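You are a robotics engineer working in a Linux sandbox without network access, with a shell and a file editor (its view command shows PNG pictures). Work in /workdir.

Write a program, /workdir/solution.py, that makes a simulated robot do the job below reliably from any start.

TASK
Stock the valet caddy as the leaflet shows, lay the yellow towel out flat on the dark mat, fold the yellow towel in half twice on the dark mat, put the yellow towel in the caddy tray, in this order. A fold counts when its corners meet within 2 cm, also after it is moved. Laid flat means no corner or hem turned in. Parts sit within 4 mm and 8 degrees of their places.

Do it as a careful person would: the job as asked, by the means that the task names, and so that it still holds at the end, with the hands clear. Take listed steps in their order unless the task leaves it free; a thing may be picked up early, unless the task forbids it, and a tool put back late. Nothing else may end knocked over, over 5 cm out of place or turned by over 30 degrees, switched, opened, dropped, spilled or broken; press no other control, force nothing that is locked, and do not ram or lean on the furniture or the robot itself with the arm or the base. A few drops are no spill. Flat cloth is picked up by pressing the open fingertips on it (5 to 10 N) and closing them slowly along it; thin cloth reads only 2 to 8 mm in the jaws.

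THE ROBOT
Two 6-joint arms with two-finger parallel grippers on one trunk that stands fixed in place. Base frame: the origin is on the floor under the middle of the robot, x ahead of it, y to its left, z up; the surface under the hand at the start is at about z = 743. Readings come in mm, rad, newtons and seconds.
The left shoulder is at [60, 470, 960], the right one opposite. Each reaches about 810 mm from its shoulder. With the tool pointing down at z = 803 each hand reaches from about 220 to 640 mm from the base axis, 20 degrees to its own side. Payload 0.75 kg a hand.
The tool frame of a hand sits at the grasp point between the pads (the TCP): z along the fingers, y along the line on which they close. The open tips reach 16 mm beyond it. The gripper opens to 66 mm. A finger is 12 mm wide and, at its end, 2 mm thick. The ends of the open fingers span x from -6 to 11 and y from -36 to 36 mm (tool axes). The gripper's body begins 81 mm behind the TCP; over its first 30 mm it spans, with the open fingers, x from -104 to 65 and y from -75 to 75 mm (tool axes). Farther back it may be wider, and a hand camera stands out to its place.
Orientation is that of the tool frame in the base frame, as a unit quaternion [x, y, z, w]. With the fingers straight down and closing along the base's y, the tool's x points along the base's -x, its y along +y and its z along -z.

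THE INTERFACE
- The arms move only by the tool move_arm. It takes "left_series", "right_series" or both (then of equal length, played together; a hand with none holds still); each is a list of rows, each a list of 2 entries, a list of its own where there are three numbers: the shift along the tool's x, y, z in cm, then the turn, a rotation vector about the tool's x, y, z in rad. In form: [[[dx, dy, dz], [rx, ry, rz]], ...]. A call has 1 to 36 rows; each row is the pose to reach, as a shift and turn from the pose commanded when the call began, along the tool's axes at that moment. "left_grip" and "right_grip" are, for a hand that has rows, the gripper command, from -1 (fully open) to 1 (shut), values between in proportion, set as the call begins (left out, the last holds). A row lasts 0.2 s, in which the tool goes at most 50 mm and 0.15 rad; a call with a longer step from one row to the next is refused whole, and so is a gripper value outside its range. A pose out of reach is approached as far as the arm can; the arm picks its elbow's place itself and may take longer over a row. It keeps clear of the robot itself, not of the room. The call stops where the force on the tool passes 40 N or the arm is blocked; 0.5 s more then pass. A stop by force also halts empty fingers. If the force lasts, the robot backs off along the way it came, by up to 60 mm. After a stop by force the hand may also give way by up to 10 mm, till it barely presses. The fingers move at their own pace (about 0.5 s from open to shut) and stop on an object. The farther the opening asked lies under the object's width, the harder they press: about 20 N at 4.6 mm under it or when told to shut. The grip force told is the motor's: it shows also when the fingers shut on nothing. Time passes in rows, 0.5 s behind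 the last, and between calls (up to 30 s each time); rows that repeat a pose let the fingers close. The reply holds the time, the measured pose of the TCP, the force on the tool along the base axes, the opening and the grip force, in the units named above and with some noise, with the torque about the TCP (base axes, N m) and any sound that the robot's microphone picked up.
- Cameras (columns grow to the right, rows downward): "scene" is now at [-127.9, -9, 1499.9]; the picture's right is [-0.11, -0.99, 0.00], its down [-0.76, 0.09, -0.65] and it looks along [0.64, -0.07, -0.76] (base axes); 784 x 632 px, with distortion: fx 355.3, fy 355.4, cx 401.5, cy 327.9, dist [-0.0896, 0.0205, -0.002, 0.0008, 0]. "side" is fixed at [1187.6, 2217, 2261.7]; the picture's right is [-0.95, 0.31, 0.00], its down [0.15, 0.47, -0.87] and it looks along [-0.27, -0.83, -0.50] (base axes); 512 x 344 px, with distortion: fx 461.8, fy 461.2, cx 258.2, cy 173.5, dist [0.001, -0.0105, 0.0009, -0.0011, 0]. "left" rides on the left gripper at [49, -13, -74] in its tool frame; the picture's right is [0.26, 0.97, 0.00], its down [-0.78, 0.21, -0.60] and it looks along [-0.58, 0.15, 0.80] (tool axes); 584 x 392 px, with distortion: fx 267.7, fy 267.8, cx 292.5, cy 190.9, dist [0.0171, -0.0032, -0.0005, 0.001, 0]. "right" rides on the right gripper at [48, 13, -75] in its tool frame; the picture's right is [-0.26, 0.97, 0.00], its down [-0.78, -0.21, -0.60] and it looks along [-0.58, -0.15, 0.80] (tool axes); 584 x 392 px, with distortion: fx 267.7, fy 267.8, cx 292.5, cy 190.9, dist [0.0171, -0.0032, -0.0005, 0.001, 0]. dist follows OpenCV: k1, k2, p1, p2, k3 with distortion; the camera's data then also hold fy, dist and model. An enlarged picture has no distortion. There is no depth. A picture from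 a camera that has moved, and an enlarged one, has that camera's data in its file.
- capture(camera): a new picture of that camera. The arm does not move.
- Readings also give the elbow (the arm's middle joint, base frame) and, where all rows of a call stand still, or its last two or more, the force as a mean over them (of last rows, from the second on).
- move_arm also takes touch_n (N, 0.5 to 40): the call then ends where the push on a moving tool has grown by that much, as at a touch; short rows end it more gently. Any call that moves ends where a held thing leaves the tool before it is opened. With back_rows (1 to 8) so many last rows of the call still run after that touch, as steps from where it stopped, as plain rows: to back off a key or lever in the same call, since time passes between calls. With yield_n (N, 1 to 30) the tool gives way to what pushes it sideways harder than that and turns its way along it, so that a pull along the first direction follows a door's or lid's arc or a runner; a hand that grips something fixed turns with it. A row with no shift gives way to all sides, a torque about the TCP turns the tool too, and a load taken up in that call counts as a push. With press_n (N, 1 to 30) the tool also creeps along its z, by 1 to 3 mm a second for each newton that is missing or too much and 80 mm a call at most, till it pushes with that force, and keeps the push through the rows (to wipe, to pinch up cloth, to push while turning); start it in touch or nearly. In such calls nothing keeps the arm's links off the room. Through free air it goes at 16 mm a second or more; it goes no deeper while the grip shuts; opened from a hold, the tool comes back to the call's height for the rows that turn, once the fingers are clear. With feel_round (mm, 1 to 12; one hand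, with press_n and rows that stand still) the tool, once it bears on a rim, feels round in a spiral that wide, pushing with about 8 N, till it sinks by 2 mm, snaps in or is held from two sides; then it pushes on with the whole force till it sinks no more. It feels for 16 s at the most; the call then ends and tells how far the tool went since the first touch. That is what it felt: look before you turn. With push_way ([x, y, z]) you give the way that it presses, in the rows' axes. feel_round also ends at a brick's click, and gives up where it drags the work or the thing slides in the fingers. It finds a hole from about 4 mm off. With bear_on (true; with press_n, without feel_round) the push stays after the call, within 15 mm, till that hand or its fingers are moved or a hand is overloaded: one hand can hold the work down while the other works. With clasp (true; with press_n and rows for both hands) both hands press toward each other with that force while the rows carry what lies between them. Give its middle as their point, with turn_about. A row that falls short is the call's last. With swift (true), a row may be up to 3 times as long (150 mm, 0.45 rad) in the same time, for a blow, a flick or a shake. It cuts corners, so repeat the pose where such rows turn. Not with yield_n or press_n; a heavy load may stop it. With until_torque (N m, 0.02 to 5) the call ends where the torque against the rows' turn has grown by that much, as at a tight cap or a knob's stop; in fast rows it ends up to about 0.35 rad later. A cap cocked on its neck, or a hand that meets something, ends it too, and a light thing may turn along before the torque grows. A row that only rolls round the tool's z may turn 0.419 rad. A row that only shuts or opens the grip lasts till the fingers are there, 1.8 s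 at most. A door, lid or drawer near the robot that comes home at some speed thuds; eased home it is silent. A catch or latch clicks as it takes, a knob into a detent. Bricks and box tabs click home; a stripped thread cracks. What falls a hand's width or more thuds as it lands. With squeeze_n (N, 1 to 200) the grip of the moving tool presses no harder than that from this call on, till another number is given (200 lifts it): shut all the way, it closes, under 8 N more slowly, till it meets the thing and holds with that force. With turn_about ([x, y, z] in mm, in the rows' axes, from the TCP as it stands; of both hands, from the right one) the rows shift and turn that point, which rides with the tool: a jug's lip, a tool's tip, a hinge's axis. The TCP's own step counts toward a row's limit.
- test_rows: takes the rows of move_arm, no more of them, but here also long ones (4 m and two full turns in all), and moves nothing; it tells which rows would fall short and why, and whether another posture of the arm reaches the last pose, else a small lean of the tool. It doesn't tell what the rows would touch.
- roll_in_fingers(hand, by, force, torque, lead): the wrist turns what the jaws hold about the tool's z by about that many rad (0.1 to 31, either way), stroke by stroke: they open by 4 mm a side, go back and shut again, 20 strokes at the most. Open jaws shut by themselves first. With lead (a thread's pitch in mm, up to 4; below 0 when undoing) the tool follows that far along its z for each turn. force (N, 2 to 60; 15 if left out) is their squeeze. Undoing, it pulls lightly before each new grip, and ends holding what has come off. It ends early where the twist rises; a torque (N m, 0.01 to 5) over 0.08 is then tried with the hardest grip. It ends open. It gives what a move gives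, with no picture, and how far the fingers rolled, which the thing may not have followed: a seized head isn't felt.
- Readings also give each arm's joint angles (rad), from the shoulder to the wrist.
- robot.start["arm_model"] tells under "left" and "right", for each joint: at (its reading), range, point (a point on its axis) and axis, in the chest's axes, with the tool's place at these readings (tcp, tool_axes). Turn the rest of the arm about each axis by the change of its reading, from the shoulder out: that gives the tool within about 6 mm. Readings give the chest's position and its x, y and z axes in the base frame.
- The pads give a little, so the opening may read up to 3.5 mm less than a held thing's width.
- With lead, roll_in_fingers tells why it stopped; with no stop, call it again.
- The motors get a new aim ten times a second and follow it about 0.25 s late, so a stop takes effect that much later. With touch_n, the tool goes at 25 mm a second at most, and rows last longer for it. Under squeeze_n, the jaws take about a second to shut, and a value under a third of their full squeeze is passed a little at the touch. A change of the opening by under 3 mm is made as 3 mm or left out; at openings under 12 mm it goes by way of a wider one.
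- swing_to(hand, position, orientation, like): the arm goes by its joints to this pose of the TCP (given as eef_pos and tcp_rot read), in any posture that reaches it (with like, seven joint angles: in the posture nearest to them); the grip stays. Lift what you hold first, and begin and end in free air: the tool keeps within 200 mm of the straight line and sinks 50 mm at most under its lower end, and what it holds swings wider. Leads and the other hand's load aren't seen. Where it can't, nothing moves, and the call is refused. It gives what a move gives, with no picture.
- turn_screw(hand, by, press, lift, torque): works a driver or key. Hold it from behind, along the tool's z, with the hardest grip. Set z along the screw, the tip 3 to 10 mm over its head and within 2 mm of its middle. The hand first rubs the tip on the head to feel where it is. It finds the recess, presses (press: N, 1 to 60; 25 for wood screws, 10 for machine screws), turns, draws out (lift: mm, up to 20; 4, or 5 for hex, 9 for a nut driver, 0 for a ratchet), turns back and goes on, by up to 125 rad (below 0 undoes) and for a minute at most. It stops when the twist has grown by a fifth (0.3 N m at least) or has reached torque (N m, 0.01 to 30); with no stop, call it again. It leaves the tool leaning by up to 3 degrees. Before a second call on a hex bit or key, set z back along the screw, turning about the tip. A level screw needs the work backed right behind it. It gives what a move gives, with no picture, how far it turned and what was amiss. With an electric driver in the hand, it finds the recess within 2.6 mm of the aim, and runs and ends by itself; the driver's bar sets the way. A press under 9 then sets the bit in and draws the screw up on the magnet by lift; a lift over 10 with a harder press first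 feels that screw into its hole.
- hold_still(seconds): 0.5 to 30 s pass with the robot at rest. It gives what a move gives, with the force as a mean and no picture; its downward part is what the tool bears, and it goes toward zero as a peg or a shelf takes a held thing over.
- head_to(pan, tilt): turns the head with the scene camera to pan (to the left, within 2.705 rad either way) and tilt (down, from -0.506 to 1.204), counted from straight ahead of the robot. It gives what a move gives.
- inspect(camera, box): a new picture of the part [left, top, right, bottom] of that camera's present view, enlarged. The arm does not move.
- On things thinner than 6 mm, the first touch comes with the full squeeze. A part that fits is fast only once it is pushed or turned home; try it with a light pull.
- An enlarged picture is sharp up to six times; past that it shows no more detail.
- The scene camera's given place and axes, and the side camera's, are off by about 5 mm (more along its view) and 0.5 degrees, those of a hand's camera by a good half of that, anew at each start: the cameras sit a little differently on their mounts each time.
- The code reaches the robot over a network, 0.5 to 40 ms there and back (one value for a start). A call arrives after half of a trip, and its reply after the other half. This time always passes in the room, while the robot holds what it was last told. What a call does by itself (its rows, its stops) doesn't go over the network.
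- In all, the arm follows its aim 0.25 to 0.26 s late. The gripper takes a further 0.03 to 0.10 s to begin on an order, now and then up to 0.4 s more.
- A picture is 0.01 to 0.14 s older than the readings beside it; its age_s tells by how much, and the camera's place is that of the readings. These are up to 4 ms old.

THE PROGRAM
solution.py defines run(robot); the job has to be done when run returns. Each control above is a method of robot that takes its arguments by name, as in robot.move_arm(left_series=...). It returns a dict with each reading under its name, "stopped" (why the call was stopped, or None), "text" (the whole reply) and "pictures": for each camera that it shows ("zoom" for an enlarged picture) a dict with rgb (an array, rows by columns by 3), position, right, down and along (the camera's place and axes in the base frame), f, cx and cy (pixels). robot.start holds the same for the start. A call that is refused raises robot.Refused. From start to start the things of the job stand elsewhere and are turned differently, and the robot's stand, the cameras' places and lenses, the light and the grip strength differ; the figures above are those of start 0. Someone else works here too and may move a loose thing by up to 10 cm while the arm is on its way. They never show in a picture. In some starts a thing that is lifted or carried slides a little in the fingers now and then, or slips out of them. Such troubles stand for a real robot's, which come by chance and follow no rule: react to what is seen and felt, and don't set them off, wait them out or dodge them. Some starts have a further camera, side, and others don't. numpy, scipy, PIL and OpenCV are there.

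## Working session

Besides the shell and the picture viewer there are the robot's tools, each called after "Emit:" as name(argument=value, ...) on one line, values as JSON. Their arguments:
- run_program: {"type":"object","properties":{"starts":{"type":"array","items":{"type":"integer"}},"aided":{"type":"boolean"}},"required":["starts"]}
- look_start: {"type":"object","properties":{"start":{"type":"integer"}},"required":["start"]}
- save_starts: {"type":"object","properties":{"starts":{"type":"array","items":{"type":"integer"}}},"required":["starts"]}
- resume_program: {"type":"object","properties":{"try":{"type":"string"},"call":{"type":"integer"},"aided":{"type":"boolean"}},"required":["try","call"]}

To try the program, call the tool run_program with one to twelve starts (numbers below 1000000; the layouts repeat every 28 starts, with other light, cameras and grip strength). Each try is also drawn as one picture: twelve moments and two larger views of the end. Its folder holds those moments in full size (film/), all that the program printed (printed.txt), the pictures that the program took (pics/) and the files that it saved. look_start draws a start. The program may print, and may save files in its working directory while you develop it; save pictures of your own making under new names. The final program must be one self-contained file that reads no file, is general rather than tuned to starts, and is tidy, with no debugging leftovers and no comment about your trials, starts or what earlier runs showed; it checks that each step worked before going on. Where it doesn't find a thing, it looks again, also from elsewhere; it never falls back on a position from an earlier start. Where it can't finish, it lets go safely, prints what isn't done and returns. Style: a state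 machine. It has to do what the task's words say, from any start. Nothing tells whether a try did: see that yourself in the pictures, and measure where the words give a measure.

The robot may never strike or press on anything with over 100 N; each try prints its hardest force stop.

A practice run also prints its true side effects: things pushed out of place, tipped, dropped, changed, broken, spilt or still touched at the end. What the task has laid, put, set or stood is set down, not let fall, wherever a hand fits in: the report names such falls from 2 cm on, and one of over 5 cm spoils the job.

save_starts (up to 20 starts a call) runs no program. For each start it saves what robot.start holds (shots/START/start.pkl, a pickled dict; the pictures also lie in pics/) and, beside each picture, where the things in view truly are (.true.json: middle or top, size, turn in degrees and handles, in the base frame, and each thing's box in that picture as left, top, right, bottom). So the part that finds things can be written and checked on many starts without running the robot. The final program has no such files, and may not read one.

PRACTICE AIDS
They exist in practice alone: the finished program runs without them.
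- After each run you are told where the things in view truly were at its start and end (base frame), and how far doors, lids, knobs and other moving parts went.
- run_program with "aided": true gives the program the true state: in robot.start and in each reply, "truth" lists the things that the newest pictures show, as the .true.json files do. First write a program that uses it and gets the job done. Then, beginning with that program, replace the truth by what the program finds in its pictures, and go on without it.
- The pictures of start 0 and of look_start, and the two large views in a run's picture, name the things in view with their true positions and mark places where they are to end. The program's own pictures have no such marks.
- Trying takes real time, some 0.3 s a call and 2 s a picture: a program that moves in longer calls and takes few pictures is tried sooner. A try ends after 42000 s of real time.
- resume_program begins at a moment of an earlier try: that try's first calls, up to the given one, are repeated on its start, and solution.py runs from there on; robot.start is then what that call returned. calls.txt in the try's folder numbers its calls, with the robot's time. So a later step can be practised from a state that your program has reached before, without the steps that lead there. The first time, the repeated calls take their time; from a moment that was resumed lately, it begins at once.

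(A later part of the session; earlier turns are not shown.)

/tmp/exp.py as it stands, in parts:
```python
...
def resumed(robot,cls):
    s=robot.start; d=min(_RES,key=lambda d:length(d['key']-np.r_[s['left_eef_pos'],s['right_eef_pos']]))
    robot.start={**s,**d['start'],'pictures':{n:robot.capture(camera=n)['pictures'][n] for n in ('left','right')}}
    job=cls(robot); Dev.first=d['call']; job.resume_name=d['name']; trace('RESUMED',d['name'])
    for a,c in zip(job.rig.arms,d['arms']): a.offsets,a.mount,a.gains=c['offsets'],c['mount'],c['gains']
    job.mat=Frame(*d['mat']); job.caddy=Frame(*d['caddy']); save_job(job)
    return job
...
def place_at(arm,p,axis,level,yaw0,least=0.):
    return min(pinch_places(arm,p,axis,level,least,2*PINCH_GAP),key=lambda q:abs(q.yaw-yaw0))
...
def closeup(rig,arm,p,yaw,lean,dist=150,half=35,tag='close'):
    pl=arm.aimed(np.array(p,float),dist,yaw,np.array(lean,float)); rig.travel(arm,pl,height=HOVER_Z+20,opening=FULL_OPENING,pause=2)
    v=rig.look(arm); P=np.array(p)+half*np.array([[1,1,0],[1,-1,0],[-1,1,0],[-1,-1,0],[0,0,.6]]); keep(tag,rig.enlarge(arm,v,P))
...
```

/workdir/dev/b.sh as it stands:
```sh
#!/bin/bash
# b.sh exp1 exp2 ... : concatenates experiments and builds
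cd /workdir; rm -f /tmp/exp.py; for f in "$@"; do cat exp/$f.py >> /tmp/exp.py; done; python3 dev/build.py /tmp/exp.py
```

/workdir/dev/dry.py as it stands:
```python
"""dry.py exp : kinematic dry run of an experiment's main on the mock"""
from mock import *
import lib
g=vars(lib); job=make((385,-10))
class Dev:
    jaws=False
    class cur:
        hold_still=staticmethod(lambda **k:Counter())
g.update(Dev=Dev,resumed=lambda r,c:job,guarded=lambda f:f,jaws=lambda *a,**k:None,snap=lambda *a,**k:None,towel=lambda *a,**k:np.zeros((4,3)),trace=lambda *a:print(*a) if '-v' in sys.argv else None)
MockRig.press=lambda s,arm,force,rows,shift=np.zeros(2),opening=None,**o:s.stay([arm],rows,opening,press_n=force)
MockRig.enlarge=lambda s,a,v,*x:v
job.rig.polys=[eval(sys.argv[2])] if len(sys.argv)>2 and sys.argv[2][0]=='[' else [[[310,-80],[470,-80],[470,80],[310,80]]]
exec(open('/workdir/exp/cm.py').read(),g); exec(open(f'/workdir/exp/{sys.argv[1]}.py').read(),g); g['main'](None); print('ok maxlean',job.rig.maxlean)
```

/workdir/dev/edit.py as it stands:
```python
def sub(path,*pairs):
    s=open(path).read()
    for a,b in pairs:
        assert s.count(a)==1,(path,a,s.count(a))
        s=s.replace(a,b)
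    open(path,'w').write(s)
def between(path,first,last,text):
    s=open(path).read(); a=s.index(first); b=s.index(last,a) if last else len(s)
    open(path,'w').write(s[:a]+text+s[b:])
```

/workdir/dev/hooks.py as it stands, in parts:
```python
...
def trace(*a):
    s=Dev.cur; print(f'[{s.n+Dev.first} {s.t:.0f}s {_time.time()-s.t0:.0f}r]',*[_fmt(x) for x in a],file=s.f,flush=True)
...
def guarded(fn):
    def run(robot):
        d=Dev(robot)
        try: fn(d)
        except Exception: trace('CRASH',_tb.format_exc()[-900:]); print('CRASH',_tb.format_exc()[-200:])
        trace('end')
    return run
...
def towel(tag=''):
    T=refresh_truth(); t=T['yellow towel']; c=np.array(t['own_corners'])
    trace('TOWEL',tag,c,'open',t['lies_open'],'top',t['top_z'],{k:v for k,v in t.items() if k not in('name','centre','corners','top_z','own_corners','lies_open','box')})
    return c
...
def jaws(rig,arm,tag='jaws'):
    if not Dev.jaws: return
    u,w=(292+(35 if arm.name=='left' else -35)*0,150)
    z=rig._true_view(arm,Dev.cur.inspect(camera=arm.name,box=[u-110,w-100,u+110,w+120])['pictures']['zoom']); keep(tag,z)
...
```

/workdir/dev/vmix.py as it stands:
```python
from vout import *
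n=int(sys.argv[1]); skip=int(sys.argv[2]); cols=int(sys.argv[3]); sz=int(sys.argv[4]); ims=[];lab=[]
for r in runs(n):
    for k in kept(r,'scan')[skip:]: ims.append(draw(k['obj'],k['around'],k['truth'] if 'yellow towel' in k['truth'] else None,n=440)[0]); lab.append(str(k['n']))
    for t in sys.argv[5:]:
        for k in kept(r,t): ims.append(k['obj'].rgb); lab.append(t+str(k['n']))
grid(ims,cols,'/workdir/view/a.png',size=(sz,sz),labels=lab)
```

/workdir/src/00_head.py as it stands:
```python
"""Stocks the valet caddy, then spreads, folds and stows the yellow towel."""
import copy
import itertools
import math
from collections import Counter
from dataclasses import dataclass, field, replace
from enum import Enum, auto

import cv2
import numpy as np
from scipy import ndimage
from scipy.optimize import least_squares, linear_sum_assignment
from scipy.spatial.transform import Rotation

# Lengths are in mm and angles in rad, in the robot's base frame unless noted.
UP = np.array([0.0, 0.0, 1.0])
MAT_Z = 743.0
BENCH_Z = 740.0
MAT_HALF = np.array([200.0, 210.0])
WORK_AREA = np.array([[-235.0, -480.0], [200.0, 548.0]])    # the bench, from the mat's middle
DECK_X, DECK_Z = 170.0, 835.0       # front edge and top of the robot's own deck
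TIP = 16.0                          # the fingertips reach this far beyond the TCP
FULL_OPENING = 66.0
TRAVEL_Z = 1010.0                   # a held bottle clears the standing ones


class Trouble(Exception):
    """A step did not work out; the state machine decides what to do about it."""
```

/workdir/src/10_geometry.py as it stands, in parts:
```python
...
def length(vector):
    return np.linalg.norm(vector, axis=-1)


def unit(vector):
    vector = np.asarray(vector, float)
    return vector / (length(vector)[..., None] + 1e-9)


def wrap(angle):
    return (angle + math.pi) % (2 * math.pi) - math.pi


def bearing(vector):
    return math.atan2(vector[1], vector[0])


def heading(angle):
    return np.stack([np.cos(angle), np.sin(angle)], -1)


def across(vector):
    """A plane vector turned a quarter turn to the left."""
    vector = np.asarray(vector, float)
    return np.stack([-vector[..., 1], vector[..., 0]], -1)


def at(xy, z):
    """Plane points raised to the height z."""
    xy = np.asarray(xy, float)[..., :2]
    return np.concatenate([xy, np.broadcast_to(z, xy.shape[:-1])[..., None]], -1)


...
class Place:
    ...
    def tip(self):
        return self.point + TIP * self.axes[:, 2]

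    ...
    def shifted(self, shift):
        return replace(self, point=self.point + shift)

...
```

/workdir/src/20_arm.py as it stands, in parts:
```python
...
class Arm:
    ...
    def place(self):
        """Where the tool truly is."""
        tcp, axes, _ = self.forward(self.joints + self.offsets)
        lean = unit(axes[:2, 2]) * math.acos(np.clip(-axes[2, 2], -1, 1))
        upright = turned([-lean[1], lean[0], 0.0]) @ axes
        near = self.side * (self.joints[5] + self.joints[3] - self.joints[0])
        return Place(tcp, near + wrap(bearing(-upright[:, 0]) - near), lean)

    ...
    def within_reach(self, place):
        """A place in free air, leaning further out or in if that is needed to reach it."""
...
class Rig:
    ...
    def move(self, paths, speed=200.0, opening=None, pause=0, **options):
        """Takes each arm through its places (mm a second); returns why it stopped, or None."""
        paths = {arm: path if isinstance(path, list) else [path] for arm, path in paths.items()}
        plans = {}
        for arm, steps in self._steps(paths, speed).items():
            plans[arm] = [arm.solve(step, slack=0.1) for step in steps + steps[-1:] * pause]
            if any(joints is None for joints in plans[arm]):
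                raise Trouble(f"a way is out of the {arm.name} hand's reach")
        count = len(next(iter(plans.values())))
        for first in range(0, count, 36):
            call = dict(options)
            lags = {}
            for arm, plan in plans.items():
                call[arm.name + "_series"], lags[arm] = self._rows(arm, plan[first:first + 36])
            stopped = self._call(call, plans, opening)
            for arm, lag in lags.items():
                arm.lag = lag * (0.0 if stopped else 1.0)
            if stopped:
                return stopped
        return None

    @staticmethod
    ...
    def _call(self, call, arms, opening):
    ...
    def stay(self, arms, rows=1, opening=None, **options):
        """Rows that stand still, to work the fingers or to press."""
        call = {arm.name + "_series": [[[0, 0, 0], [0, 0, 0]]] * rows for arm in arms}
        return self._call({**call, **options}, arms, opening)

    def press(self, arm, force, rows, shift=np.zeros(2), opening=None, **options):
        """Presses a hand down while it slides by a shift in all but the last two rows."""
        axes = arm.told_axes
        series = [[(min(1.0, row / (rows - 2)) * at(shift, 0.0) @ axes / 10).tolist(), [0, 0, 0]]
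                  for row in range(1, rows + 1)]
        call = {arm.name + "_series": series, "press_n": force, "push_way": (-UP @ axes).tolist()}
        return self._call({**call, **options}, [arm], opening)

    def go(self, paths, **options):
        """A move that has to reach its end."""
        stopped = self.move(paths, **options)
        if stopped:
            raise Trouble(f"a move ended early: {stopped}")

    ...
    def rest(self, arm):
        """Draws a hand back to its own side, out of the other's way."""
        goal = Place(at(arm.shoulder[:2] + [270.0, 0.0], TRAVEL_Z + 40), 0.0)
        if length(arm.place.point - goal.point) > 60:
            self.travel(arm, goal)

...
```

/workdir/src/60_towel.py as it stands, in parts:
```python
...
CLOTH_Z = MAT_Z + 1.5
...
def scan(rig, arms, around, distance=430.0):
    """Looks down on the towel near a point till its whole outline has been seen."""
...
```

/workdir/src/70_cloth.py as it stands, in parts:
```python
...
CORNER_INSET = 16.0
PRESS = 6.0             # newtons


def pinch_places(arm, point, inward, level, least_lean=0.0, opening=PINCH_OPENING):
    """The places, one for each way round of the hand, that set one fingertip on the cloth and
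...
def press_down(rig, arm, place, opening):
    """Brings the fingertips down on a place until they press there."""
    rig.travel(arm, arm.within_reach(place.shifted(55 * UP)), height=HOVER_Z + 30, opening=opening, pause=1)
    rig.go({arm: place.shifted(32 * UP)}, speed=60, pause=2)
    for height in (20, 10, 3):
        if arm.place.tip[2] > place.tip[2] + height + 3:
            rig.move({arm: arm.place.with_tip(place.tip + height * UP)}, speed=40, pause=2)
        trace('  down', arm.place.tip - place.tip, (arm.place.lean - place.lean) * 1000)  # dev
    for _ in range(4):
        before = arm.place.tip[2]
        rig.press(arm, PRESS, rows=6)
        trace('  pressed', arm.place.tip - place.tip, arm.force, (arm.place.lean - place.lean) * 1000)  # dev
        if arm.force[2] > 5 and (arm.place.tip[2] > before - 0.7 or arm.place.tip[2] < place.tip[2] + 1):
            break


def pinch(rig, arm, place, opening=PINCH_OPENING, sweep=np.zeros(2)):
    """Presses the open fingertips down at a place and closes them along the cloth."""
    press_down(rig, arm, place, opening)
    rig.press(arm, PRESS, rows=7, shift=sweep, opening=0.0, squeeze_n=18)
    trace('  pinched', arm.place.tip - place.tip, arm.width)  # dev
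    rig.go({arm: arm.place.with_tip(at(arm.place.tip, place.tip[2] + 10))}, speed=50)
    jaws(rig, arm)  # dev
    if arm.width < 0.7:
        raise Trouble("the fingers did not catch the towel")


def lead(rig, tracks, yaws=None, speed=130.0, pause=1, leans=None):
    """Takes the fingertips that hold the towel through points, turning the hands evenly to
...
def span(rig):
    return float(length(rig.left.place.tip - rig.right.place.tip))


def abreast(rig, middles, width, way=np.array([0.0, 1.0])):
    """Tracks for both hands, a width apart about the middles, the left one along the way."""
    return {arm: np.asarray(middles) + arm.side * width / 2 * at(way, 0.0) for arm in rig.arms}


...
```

Emit:
resume_program(try="025_start3", call=522, aided=true)

```text
start 3: the program ran to its end; ended at 898 s after 61 calls; force stops 0; side effects: none; picture: runs/035_start3/film.png
truly, at the start (base frame, mm): valet caddy middle [388.0, -419.0, 760.0], turned -96.0 degrees; glass cleaner bottle middle [223.0, 265.0, 800.0], turned 141.0 degrees; wax bottle middle [310.0, 257.0, 800.0], turned -130.0 degrees; wheel cleaner bottle middle [218.0, 481.0, 800.0], turned -55.0 degrees; touch-up paint stick middle [288.0, 331.0, 782.0], turned -143.0 degrees; lacquer stick middle [192.0, 346.0, 782.0], turned 170.0 degrees; door seal stick middle [320.0, 520.0, 782.0], turned -83.0 degrees; lock oil stick middle [383.0, 431.0, 782.0], turned 105.0 degrees; yellow towel middle [491.0, 307.0, 760.0], its own corners [[504.0, 342.0, 741.0], [582.0, 278.0, 774.0], [580.0, 320.0, 769.0], [343.0, 269.0, 742.0]], 28% lying open; dark mat top [385.0, -10.0, 743.0], turned -90.0 degrees; caddy tray top [329.0, -413.0, 744.0], turned -96.0 degrees
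truly, at the end (base frame, mm): valet caddy middle [388.0, -419.0, 760.0], turned -96.0 degrees; glass cleaner bottle middle [520.0, -364.0, 808.0], turned 83.0 degrees; wax bottle middle [515.0, -432.0, 808.0], turned 149.0 degrees; wheel cleaner bottle middle [507.0, -499.0, 808.0], turned -136.0 degrees; touch-up paint stick middle [463.0, -350.0, 790.0], turned 108.0 degrees; lacquer stick middle [458.0, -399.0, 790.0], turned -147.0 degrees; door seal stick middle [453.0, -451.0, 790.0], turned 128.0 degrees; lock oil stick middle [449.0, -502.0, 790.0], turned -16.0 degrees; yellow towel middle [386.0, -13.0, 749.0], its own corners [[523.0, 137.0, 746.0], [513.0, -168.0, 755.0], [264.0, -165.0, 744.0], [274.0, 123.0, 750.0]], 81% lying open; dark mat top [385.0, -10.0, 743.0], turned -90.0 degrees; caddy tray top [329.0, -413.0, 744.0], turned -96.0 degrees
CRASH n go
    raise Trouble(f"a move ended early: {stopped}")
<run_path>.Trouble: a move ended early: stopped in row 3 (left hand): the held thing left the tool; the commanded pose is now the measured one
```

```bash
cd /workdir; cut -c1-200 runs/035_start3/log.txt | grep -vE "down|pressed|SAVED"; cd dev; python3 vmix.py 35 0 4 380 jaws close
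```

```text
[524 805s 1r] RESUMED 025_start3:522
[534 827s 43r] right 2.50 w 2.70 2.70 3.30
[536 827s 45r] TOWEL up [[528.0,149.0,744.0],[546.0,-150.0,756.0],[248.0,-148.0,793.0],[247.0,102.0,751.0]] open 0.86 top 827.00 {}
[550 850s 100r] right 1.80 w 2.40 2.40 3.90
[552 850s 102r] TOWEL up [[533.0,122.0,744.0],[508.0,-183.0,750.0],[264.0,-167.0,744.0],[248.0,99.0,752.0]] open 0.81 top 826.00 {}
[567 876s 155r] left 3.20 w 9.70 9.20 16.60
[569 876s 156r] TOWEL up [[521.0,139.0,744.0],[513.0,-168.0,755.0],[264.0,-165.0,744.0],[274.0,123.0,750.0]] open 0.79 top 826.00 {}
[583 898s 204r]    ! move_arm stopped in row 3 (left hand): the held thing left the tool; the commanded pose is now the measured one
[583 898s 204r] CRASH Traceback (most recent call last):
  File "solution.py", line 1831, in run
    try: fn(d)
         ~~^^^
  File "solution.py", line 1900, in main
    test(rig,L,[252,20],X,0.,3,-1.57,0)
    ~~~~^^^^^^^^^^^^^^^^^^^^^^^^^^^^^^^
  File "solution.py", line 1891, in test
    rig.go({arm:p0.shifted(at(-10*n,70.))},speed=80); r=Dev.cur.hold_still(seconds=3); trace(arm.name,ask,'w',w0,r[arm.name+'_width'],r[arm.name+'_grip_force']); jaws(rig,arm); towel('up')
    ~~~~~~^^^^^^^^^^^^^^^^^^^^^^^^^^^^^^^^^^^^^^^^^^
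  File "solution.py", line 468, in go
    raise Trouble(f"a move ended early: {stopped}")
<run_path>.Trouble: a move ended early: stopped in row 3 (left hand): the held thing left the tool; the commanded pose is now the measured one

[583 898s 204r] end
```

View /workdir/view/a.png

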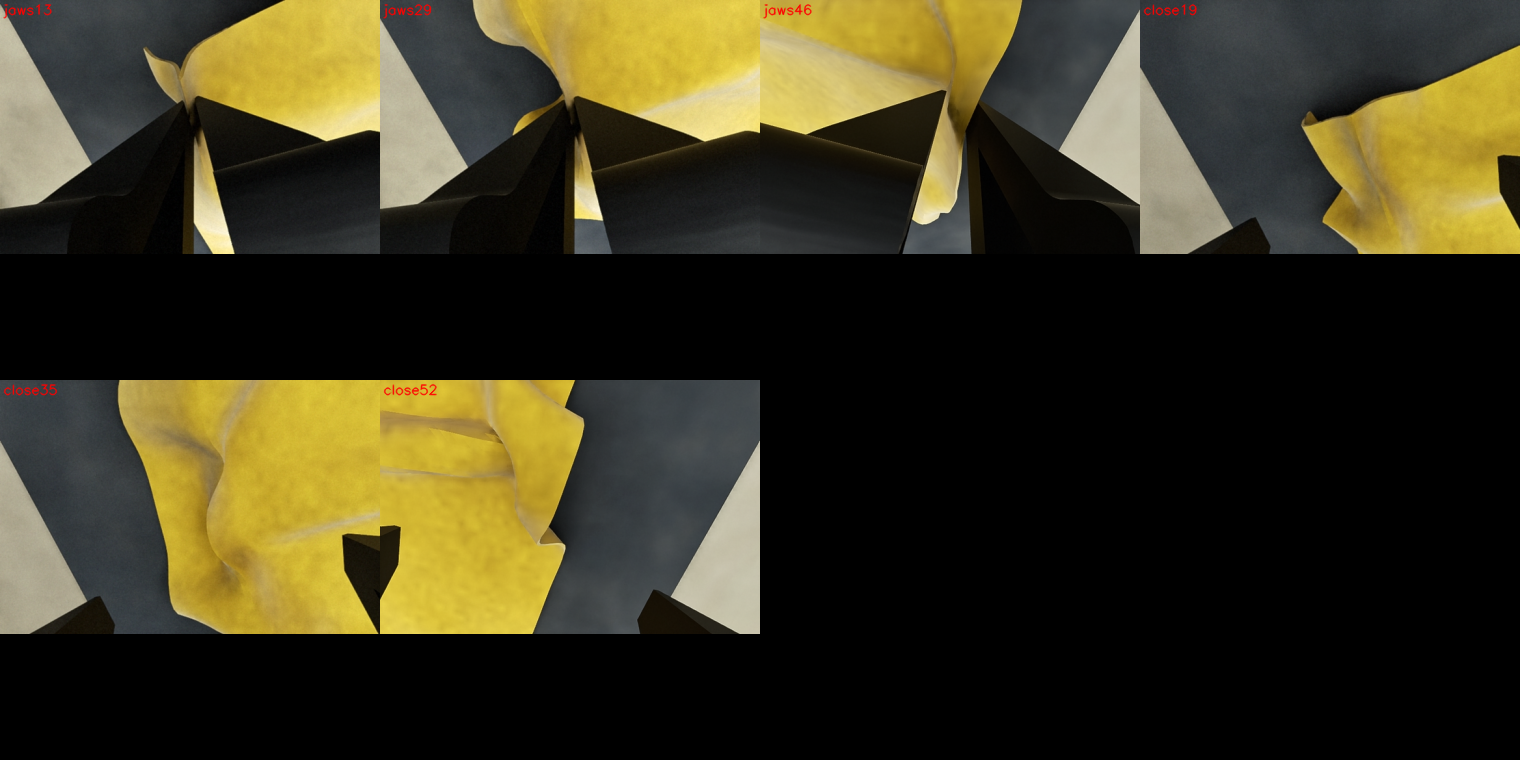

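```bash
cd /workdir && cat > exp/s8.py <<'E'
def stroke(rig,arm,p,way,dist,op=16.,force=4.):
    way=unit(way); pl=min(pinch_places(arm,np.array(p,float),across(way),CLOTH_Z,0,8.)+pinch_places(arm,np.array(p,float),way,CLOTH_Z,0,8.),key=lambda q:length(q.lean)+0.05*abs(wrap(q.yaw-bearing(way)-math.pi)))
    trace('stroke',pl.yaw,pl.lean); press_down(rig,arm,pl,op); r=rig.press(arm,force,rows=14,shift=dist*way); trace('stroked',r,arm.place.tip,arm.force); rig.go({arm:arm.place.shifted(60*UP)},speed=80)
def pin(rig,arm,p,yaw):
    pl=place_at(arm,np.array(p,float),across(heading(yaw)),CLOTH_Z,yaw); press_down(rig,arm,pl,40.); rig.press(arm,14.,rows=8,bear_on=True)
def main(robot):
    job=resumed(robot,Job); rig=job.rig; L,R=rig.arms
    pin(rig,R,[400,-60],1.57)
    stroke(rig,L,[535,85],[0.05,1],100); towel('a'); closeup(rig,L,[545,150,750],-2.0,[0.1,-0.45],140,36)
    stroke(rig,L,[310,95],[-1,1],90); towel('b'); closeup(rig,L,[270,140,750],-1.2,[0,-0.35],140,36)
    rig.go({R:R.place.shifted(70*UP)}); rig.rest(R)
    pin(rig,L,[420,60],-1.57)
    stroke(rig,R,[510,-95],[1,-1],90); towel('c'); closeup(rig,R,[552,-135,750],2.4,[0.1,0.45],140,36)
    rig.go({L:L.place.shifted(70*UP)}); scan(rig,rig.arms,np.array([400.,0])); towel('end')
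run=guarded(main)
E
cd dev && python3 dry.py s8 2>&1 | tail -3; cd .. && dev/b.sh res cm s8
```

```text
ok maxlean 0.46097904423247504
```

Emit:
resume_program(try="025_start3", call=522, aided=true)

```text
start 3: the program ran to its end; ended at 913 s after 62 calls; force stops 2, the hardest at 50 N; side effects: none; picture: runs/036_start3/film.png
truly, at the start (base frame, mm): valet caddy middle [388.0, -419.0, 760.0], turned -96.0 degrees; glass cleaner bottle middle [223.0, 265.0, 800.0], turned 141.0 degrees; wax bottle middle [310.0, 257.0, 800.0], turned -130.0 degrees; wheel cleaner bottle middle [218.0, 481.0, 800.0], turned -55.0 degrees; touch-up paint stick middle [288.0, 331.0, 782.0], turned -143.0 degrees; lacquer stick middle [192.0, 346.0, 782.0], turned 170.0 degrees; door seal stick middle [320.0, 520.0, 782.0], turned -83.0 degrees; lock oil stick middle [383.0, 431.0, 782.0], turned 105.0 degrees; yellow towel middle [491.0, 307.0, 760.0], its own corners [[504.0, 342.0, 741.0], [582.0, 278.0, 774.0], [580.0, 320.0, 769.0], [343.0, 269.0, 742.0]], 28% lying open; dark mat top [385.0, -10.0, 743.0], turned -90.0 degrees; caddy tray top [329.0, -413.0, 744.0], turned -96.0 degrees
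truly, at the end (base frame, mm): valet caddy middle [388.0, -419.0, 760.0], turned -96.0 degrees; glass cleaner bottle middle [520.0, -364.0, 808.0], turned 83.0 degrees; wax bottle middle [515.0, -432.0, 808.0], turned 149.0 degrees; wheel cleaner bottle middle [507.0, -499.0, 808.0], turned -136.0 degrees; touch-up paint stick middle [463.0, -350.0, 790.0], turned 108.0 degrees; lacquer stick middle [458.0, -399.0, 790.0], turned -147.0 degrees; door seal stick middle [453.0, -451.0, 790.0], turned 128.0 degrees; lock oil stick middle [449.0, -502.0, 790.0], turned -16.0 degrees; yellow towel middle [399.0, 17.0, 747.0], its own corners [[522.0, 190.0, 746.0], [566.0, -92.0, 755.0], [259.0, -153.0, 744.0], [269.0, 140.0, 744.0]], 87% lying open; dark mat top [385.0, -10.0, 743.0], turned -90.0 degrees; caddy tray top [329.0, -413.0, 744.0], turned -96.0 degrees
```

```bash
cd /workdir; cut -c1-200 runs/036_start3/log.txt | grep -vE "down|pressed|SAVED"; cd dev; python3 vmix.py 36 0 4 380 close
```

```text
[524 805s 1r] RESUMED 025_start3:522
[531 818s 29r] stroke -1.62 [-0.01,-0.2]
[539 837s 117r] stroked None [535.5,164.9,746.4] [8.9,-14.2,5.8]
[541 838s 125r] TOWEL a [[522.0,190.0,746.0],[566.0,-91.0,755.0],[261.0,-159.0,744.0],[270.0,140.0,746.0]] open 0.84 top 771.00 {}
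[544 841s 140r] stroke -0.79 [0.0,-0.0]
[548 850s 175r]    ! move_arm stopped in row 5 (left hand): the force on the tool passed its limit at 42 N (the readings are from after the stop) (hand on the other arm); the commanded pose is now the
[551 857s 204r]    ! move_arm left hand out of reach, approached as far as the arm can: row 13 (row 13: the arm would meet the robot's body; short by 0.0 mm and 0.0 rad)
[551 857s 204r] stroked out of reach [247.6,156.5,744.7] [7.8,-7.8,1.7]
[553 858s 211r] TOWEL b [[522.0,190.0,746.0],[566.0,-92.0,755.0],[259.0,-153.0,744.0],[269.0,140.0,744.0]] open 0.87 top 769.00 {}
[565 879s 254r] stroke 2.36 [0.0,-0.0]
[570 890s 298r]    ! move_arm stopped in row 4 (right hand): the force on the tool passed its limit at 50 N (the readings are from after the stop) (hand on the other arm); the commanded pose is now th
[572 895s 317r] stroked None [580.8,-146.4,745.6] [-13.4,-8.1,7.0]
[574 896s 322r] TOWEL c [[522.0,190.0,746.0],[566.0,-92.0,755.0],[259.0,-153.0,744.0],[269.0,140.0,744.0]] open 0.87 top 769.00 {}
[584 912s 349r] TOWEL end [[522.0,190.0,746.0],[566.0,-92.0,755.0],[259.0,-153.0,744.0],[269.0,140.0,744.0]] open 0.87 top 769.00 {}
[584 912s 349r] end
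```

View /workdir/view/a.png

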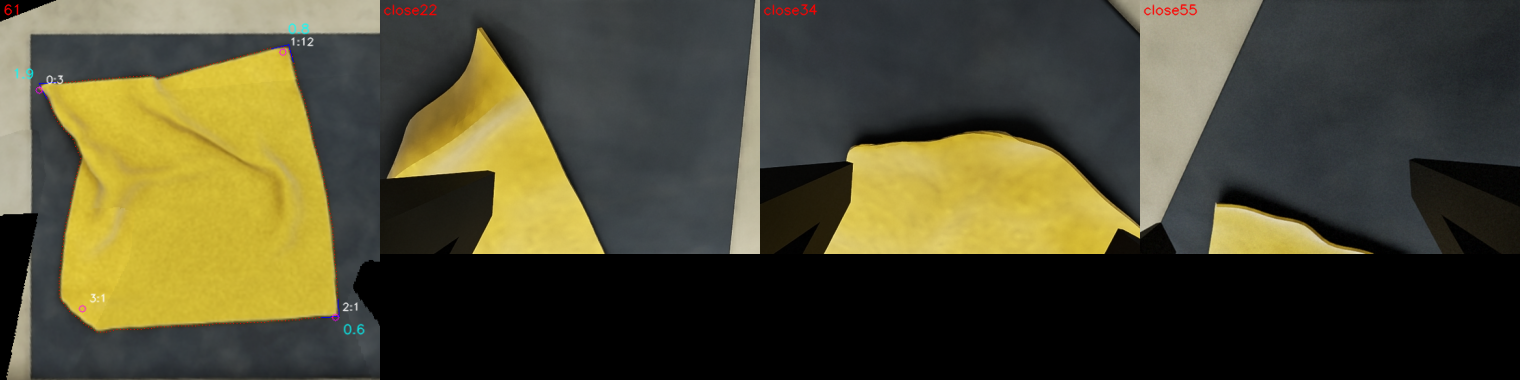

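```bash
cd /workdir && cat > exp/s8.py <<'E'
def stroke(rig,arm,p,way,dist,yaw,op=16.,force=4.):
    way=unit(way); pl=place_at(arm,np.array(p,float),across(way),CLOTH_Z,yaw)
    press_down(rig,arm,pl,op); r=rig.press(arm,force,rows=12,shift=dist*way); trace('stroked',r,arm.place.tip,arm.force); rig.go({arm:arm.within_reach(arm.place.shifted(60*UP))},speed=80)
def pin(rig,arm,p,yaw):
    pl=place_at(arm,np.array(p,float),across(heading(yaw)),CLOTH_Z,yaw); press_down(rig,arm,pl,40.); rig.press(arm,14.,rows=8,bear_on=True)
def main(robot):
    job=resumed(robot,Job); rig=job.rig; L,R=rig.arms
    pin(rig,R,[510,-115],1.57)
    stroke(rig,L,[530,105],[0.09,1],100,-1.5,24.); towel('a'); closeup(rig,L,[545,160,750],-2.0,[0.1,-0.45],140,36)
    rig.go({R:R.place.shifted(70*UP)}); rig.rest(R)
    pin(rig,L,[515,125],-1.57)
    stroke(rig,R,[541,-95],[0.12,-1],90,1.7,24.); towel('c'); closeup(rig,R,[552,-140,750],2.4,[0.1,0.45],140,36)
    rig.go({L:L.place.shifted(70*UP)}); scan(rig,rig.arms,np.array([400.,0])); towel('end')
run=guarded(main)
E
cd dev && python3 dry.py s8 2>&1 | tail -3; cd .. && dev/b.sh res cm s8
```

```text
ok maxlean 0.46097914822189473
```

Emit:
resume_program(try="025_start3", call=522, aided=true)

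```text
start 3: the program ran to its end; ended at 843 s after 23 calls; force stops 0; side effects: none; picture: runs/037_start3/film.png
truly, at the start (base frame, mm): valet caddy middle [388.0, -419.0, 760.0], turned -96.0 degrees; glass cleaner bottle middle [223.0, 265.0, 800.0], turned 141.0 degrees; wax bottle middle [310.0, 257.0, 800.0], turned -130.0 degrees; wheel cleaner bottle middle [218.0, 481.0, 800.0], turned -55.0 degrees; touch-up paint stick middle [288.0, 331.0, 782.0], turned -143.0 degrees; lacquer stick middle [192.0, 346.0, 782.0], turned 170.0 degrees; door seal stick middle [320.0, 520.0, 782.0], turned -83.0 degrees; lock oil stick middle [383.0, 431.0, 782.0], turned 105.0 degrees; yellow towel middle [491.0, 307.0, 760.0], its own corners [[504.0, 342.0, 741.0], [582.0, 278.0, 774.0], [580.0, 320.0, 769.0], [343.0, 269.0, 742.0]], 28% lying open; dark mat top [385.0, -10.0, 743.0], turned -90.0 degrees; caddy tray top [329.0, -413.0, 744.0], turned -96.0 degrees
truly, at the end (base frame, mm): valet caddy middle [388.0, -419.0, 760.0], turned -96.0 degrees; glass cleaner bottle middle [520.0, -364.0, 808.0], turned 83.0 degrees; wax bottle middle [515.0, -432.0, 808.0], turned 149.0 degrees; wheel cleaner bottle middle [507.0, -499.0, 808.0], turned -136.0 degrees; touch-up paint stick middle [463.0, -350.0, 790.0], turned 108.0 degrees; lacquer stick middle [458.0, -399.0, 790.0], turned -147.0 degrees; door seal stick middle [453.0, -451.0, 790.0], turned 128.0 degrees; lock oil stick middle [449.0, -502.0, 790.0], turned -16.0 degrees; yellow towel middle [410.0, 9.0, 746.0], its own corners [[562.0, 155.0, 744.0], [565.0, -111.0, 751.0], [260.0, -153.0, 744.0], [270.0, 142.0, 749.0]], 91% lying open; dark mat top [385.0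, -10.0, 743.0], turned -90.0 degrees; caddy tray top [329.0, -413.0, 744.0], turned -96.0 degrees; valet leaflet middle [777.0, -117.0, 873.0], turned -90.0 degrees
CRASH  go
    raise Trouble(f"a move ended early: {stopped}")
<run_path>.Trouble: a move ended early: stopped in row 2 (right hand): the held thing left the tool; the commanded pose is now the measured one
```

```bash
cd /workdir; cut -c1-200 runs/037_start3/log.txt | grep -vE "down|pressed|SAVED"; cd dev; python3 vmix.py 37 0 3 420 close
```

```text
[524 805s 1r] RESUMED 025_start3:522
[539 836s 116r] stroked None [533.4,186.7,744.4] [6.4,-10.9,9.1]
[541 838s 124r] TOWEL a [[562.0,155.0,744.0],[564.0,-110.0,751.0],[260.0,-153.0,744.0],[270.0,142.0,749.0]] open 0.90 top 768.00 {}
[545 842s 145r]    ! move_arm stopped in row 2 (right hand): the held thing left the tool; the commanded pose is now the measured one
[545 842s 145r] CRASH Traceback (most recent call last):
  File "solution.py", line 1831, in run
    try: fn(d)
         ~~^^^
  File "solution.py", line 1897, in main
    rig.go({R:R.place.shifted(70*UP)}); rig.rest(R)
    ~~~~~~^^^^^^^^^^^^^^^^^^^^^^^^^^^^
  File "solution.py", line 468, in go
    raise Trouble(f"a move ended early: {stopped}")
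<run_path>.Trouble: a move ended early: stopped in row 2 (right hand): the held thing left the tool; the commanded pose is now the measured one

[545 842s 145r] end
```

View /workdir/view/a.png

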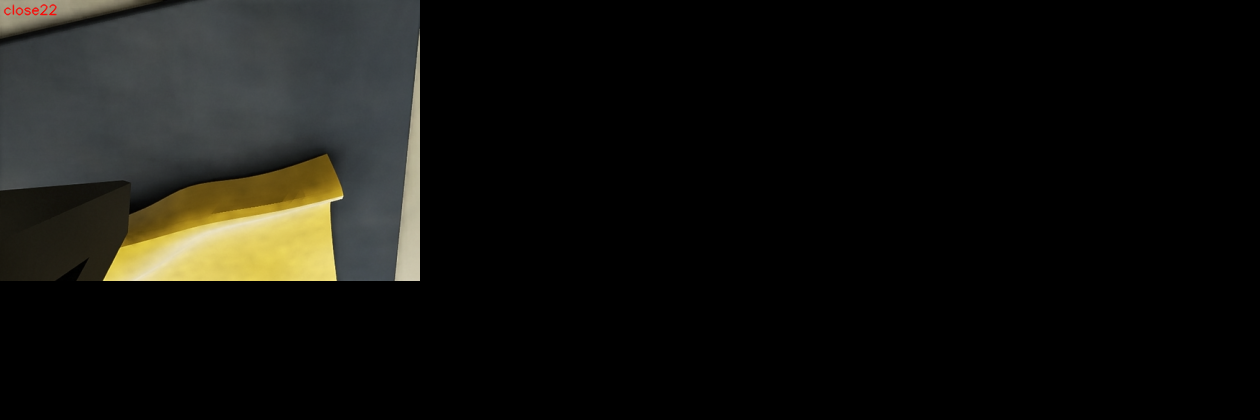

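```bash
cd /workdir/dev && python3 - <<'E'
from edit import *
between('../src/20_arm.py','    def press(self, arm, force','    def go(self','''    def press(self, shifts, force, rows, opening=None, **options):
        """Presses hands down while each slides by its shift in all but the last two rows."""
        call = {"press_n": force}
        for arm, shift in shifts.items():
            step = at(shift, 0.0) @ arm.told_axes / 10
            call[arm.name + "_series"] = [[(min(1.0, row / (rows - 2)) * step).tolist(), [0, 0, 0]]
                                          for row in range(1, rows + 1)]
        call["push_way"] = unit(sum(-UP @ arm.told_axes for arm in shifts)).tolist()
        return self._call({**call, **options}, list(shifts), opening)

''')
sub('../src/70_cloth.py',("rig.press(arm, PRESS, rows=6)","rig.press({arm: STILL}, PRESS, rows=6)"),("rig.press(arm, PRESS, rows=7, shift=sweep, opening=0.0, squeeze_n=18)","rig.press({arm: sweep}, PRESS, rows=7, opening=0.0, squeeze_n=12)"),("PRESS = 6.0             # newtons","PRESS = 6.0             # newtons\nSTILL = np.zeros(2)"),("sweep=np.zeros(2)","sweep=STILL"))
sub('dry.py',("lambda s,arm,force,rows,shift=np.zeros(2),opening=None,**o:s.stay([arm],rows,opening,press_n=force)","lambda s,shifts,force,rows,opening=None,**o:s.stay(list(shifts),rows,opening,press_n=force)"))
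sub('../src/20_arm.py',('''        """A move that has to reach its end."""
        stopped = self.move(paths, **options)
''','''        """A move that has to reach its end; cloth that brushes past the fingers is no reason to stop."""
        stopped = self.move(paths, **options)
        if stopped and "left the tool" in stopped and not any(arm.load for arm in paths):
            stopped = self.move({arm: rest_of(path, arm.place) for arm, path in paths.items()}, **options)
'''))
E
grep -n "\.press(" ../src/*.py
```

```text
../src/70_cloth.py:36:        rig.press({arm: STILL}, PRESS, rows=6)
../src/70_cloth.py:45:    rig.press({arm: sweep}, PRESS, rows=7, opening=0.0, squeeze_n=12)
```

```bash
cd /workdir/dev && python3 - <<'E'
from edit import *
sub('../src/20_arm.py',('''        """A move that has to reach its end; cloth that brushes past the fingers is no reason to stop."""
        stopped = self.move(paths, **options)
        if stopped and "left the tool" in stopped and not any(arm.load for arm in paths):
            stopped = self.move({arm: rest_of(path, arm.place) for arm, path in paths.items()}, **options)
''','''        """A move that has to reach its end."""
        stopped = self.move(paths, **options)
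'''),('''        count = len(next(iter(plans.values())))
        for first in range(0, count, 36):
''','''        first, count = 0, len(next(iter(plans.values())))
        while first < count:
'''),('''            if stopped:
                return stopped
        return None
''','''            brushed = re.search(r"row (\\d+).*left the tool", stopped or "")
            if stopped and (not brushed or any(arm.load for arm in plans)):
                return stopped
            first += max(1, int(brushed[1]) - 1) if brushed else 36     # cloth that slides off is no hindrance
        return None
'''))
sub('../src/00_head.py',("import math\n","import math\nimport re\n"))
E
cat >> ../exp/cm.py <<'E'
def laying2(start,way,drop,slide,low=7.):
    pts=[(0.35*slide,drop),(0.2*drop+0.7*slide,0.85*drop),(0.5*drop+0.85*slide,0.68*drop),(0.8*drop+0.9*slide,0.41*drop),(0.94*drop+0.95*slide,0.21*drop),(drop+slide,low)]
    return np.array([at(start+a*way,MAT_Z+z) for a,z in pts])
def unpinch(rig,shifts,op=56.):
    for a in shifts:
        for _ in range(3):
            z=a.place.tip[2]; rig.press({a:STILL},PRESS,rows=5)
            if a.force[2]>5 and a.place.tip[2]>z-0.7: break
    trace('landed',*[a.place.tip for a in shifts]); [jaws(rig,a) for a in shifts]
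    rig.press(shifts,PRESS,rows=9,opening=op); trace('opened',*[(a.place.tip,a.force[2]) for a in shifts]); [jaws(rig,a) for a in shifts]
    rig.go({a:a.within_reach(a.place.shifted(50*UP)) for a in shifts},speed=70)
E
cat > ../exp/s8.py <<'E'
def main(robot):
    job=resumed(robot,Job); rig=job.rig; L,R=rig.arms
    pinch(rig,L,place_at(L,np.array([284,92.]),X,CLOTH_Z,-1.57)); pinch(rig,R,place_at(R,np.array([289,-113.]),X,CLOTH_Z,1.57))
    drop=255.; top=MAT_Z+drop+35; w=span(rig)-2; end=np.array([275.,-10]); start=end+[drop+55,0]; mid=(L.place.tip+R.place.tip)/2
    lead(rig,abreast(rig,[at(mid[:2]+[120,0],top-90),at(start,top)],w),pause=4); towel('hang'); [jaws(rig,a) for a in rig.arms]
    tr=laying2(start,-X,drop,55.,22.); tr=np.vstack([tr,tr[-1]+[10,0,-16]])
    lead(rig,abreast(rig,tr,w),speed=110); towel('laid')
    unpinch(rig,{a:-40*X for a in rig.arms}); towel('open')
    closeup(rig,R,[255,-125,748],1.0,[0,0.2],170,55); scan(rig,rig.arms,np.array([390.,0])); towel('end')
run=guarded(main)
E
python3 dry.py s8 2>&1 | tail -3; cd .. && dev/b.sh res cm s8
```

```text
ok maxlean 0.6499999999989957
```

Emit:
resume_program(try="025_start3", call=522, aided=true)

```text
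start 3: the program ran to its end; ended at 902 s after 54 calls; force stops 0; side effects: none; picture: runs/038_start3/film.png
truly, at the start (base frame, mm): valet caddy middle [388.0, -419.0, 760.0], turned -96.0 degrees; glass cleaner bottle middle [223.0, 265.0, 800.0], turned 141.0 degrees; wax bottle middle [310.0, 257.0, 800.0], turned -130.0 degrees; wheel cleaner bottle middle [218.0, 481.0, 800.0], turned -55.0 degrees; touch-up paint stick middle [288.0, 331.0, 782.0], turned -143.0 degrees; lacquer stick middle [192.0, 346.0, 782.0], turned 170.0 degrees; door seal stick middle [320.0, 520.0, 782.0], turned -83.0 degrees; lock oil stick middle [383.0, 431.0, 782.0], turned 105.0 degrees; yellow towel middle [491.0, 307.0, 760.0], its own corners [[504.0, 342.0, 741.0], [582.0, 278.0, 774.0], [580.0, 320.0, 769.0], [343.0, 269.0, 742.0]], 28% lying open; dark mat top [385.0, -10.0, 743.0], turned -90.0 degrees; caddy tray top [329.0, -413.0, 744.0], turned -96.0 degrees
truly, at the end (base frame, mm): valet caddy middle [388.0, -419.0, 760.0], turned -96.0 degrees; glass cleaner bottle middle [520.0, -364.0, 808.0], turned 83.0 degrees; wax bottle middle [515.0, -432.0, 808.0], turned 149.0 degrees; wheel cleaner bottle middle [507.0, -499.0, 808.0], turned -136.0 degrees; touch-up paint stick middle [463.0, -350.0, 790.0], turned 108.0 degrees; lacquer stick middle [458.0, -399.0, 790.0], turned -147.0 degrees; door seal stick middle [453.0, -451.0, 790.0], turned 128.0 degrees; lock oil stick middle [449.0, -502.0, 790.0], turned -16.0 degrees; yellow towel middle [376.0, 10.0, 746.0], its own corners [[538.0, 160.0, 748.0], [515.0, -149.0, 757.0], [241.0, -138.0, 744.0], [246.0, 143.0, 744.0]], 89% lying open; dark mat top [385.0, -10.0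, 743.0], turned -90.0 degrees; caddy tray top [329.0, -413.0, 744.0], turned -96.0 degrees
```

```bash
cd /workdir; cut -c1-200 runs/038_start3/log.txt | grep -vE "down|pressed|SAVED"; cd dev; python3 vmix.py 38 0 5 310 close jaws
```

```text
[524 805s 1r] RESUMED 025_start3:522
[532 827s 56r]   pinched [-2.16,-2.16,1.15] 2.20
[542 847s 142r]   pinched [-8.4,-16.8,0.4] 10.50
[546 853s 166r] TOWEL hang [[618.0,128.0,763.0],[590.0,-124.0,763.0],[586.0,-147.0,1007.0],[572.0,131.0,990.0]] open 0.11 top 1043.00 {}
[550 858s 187r] TOWEL laid [[538.0,166.0,748.0],[537.0,-139.0,757.0],[271.0,-149.0,745.0],[254.0,143.0,748.0]] open 0.85 top 769.00 {}
[554 865s 211r] landed [284.6,103.1,745.6] [286.7,-123.6,746.3]
[557 867s 226r] opened [[260.5,102.6,746.1],9.40] [[262.8,-122.8,744.4],8.80]
[561 868s 234r] TOWEL open [[538.0,160.0,748.0],[515.0,-149.0,757.0],[241.0,-138.0,744.0],[246.0,143.0,744.0]] open 0.89 top 769.00 {}
[576 901s 273r] TOWEL end [[538.0,160.0,748.0],[515.0,-149.0,757.0],[241.0,-138.0,744.0],[246.0,143.0,744.0]] open 0.89 top 769.00 {}
[576 901s 273r] end
```

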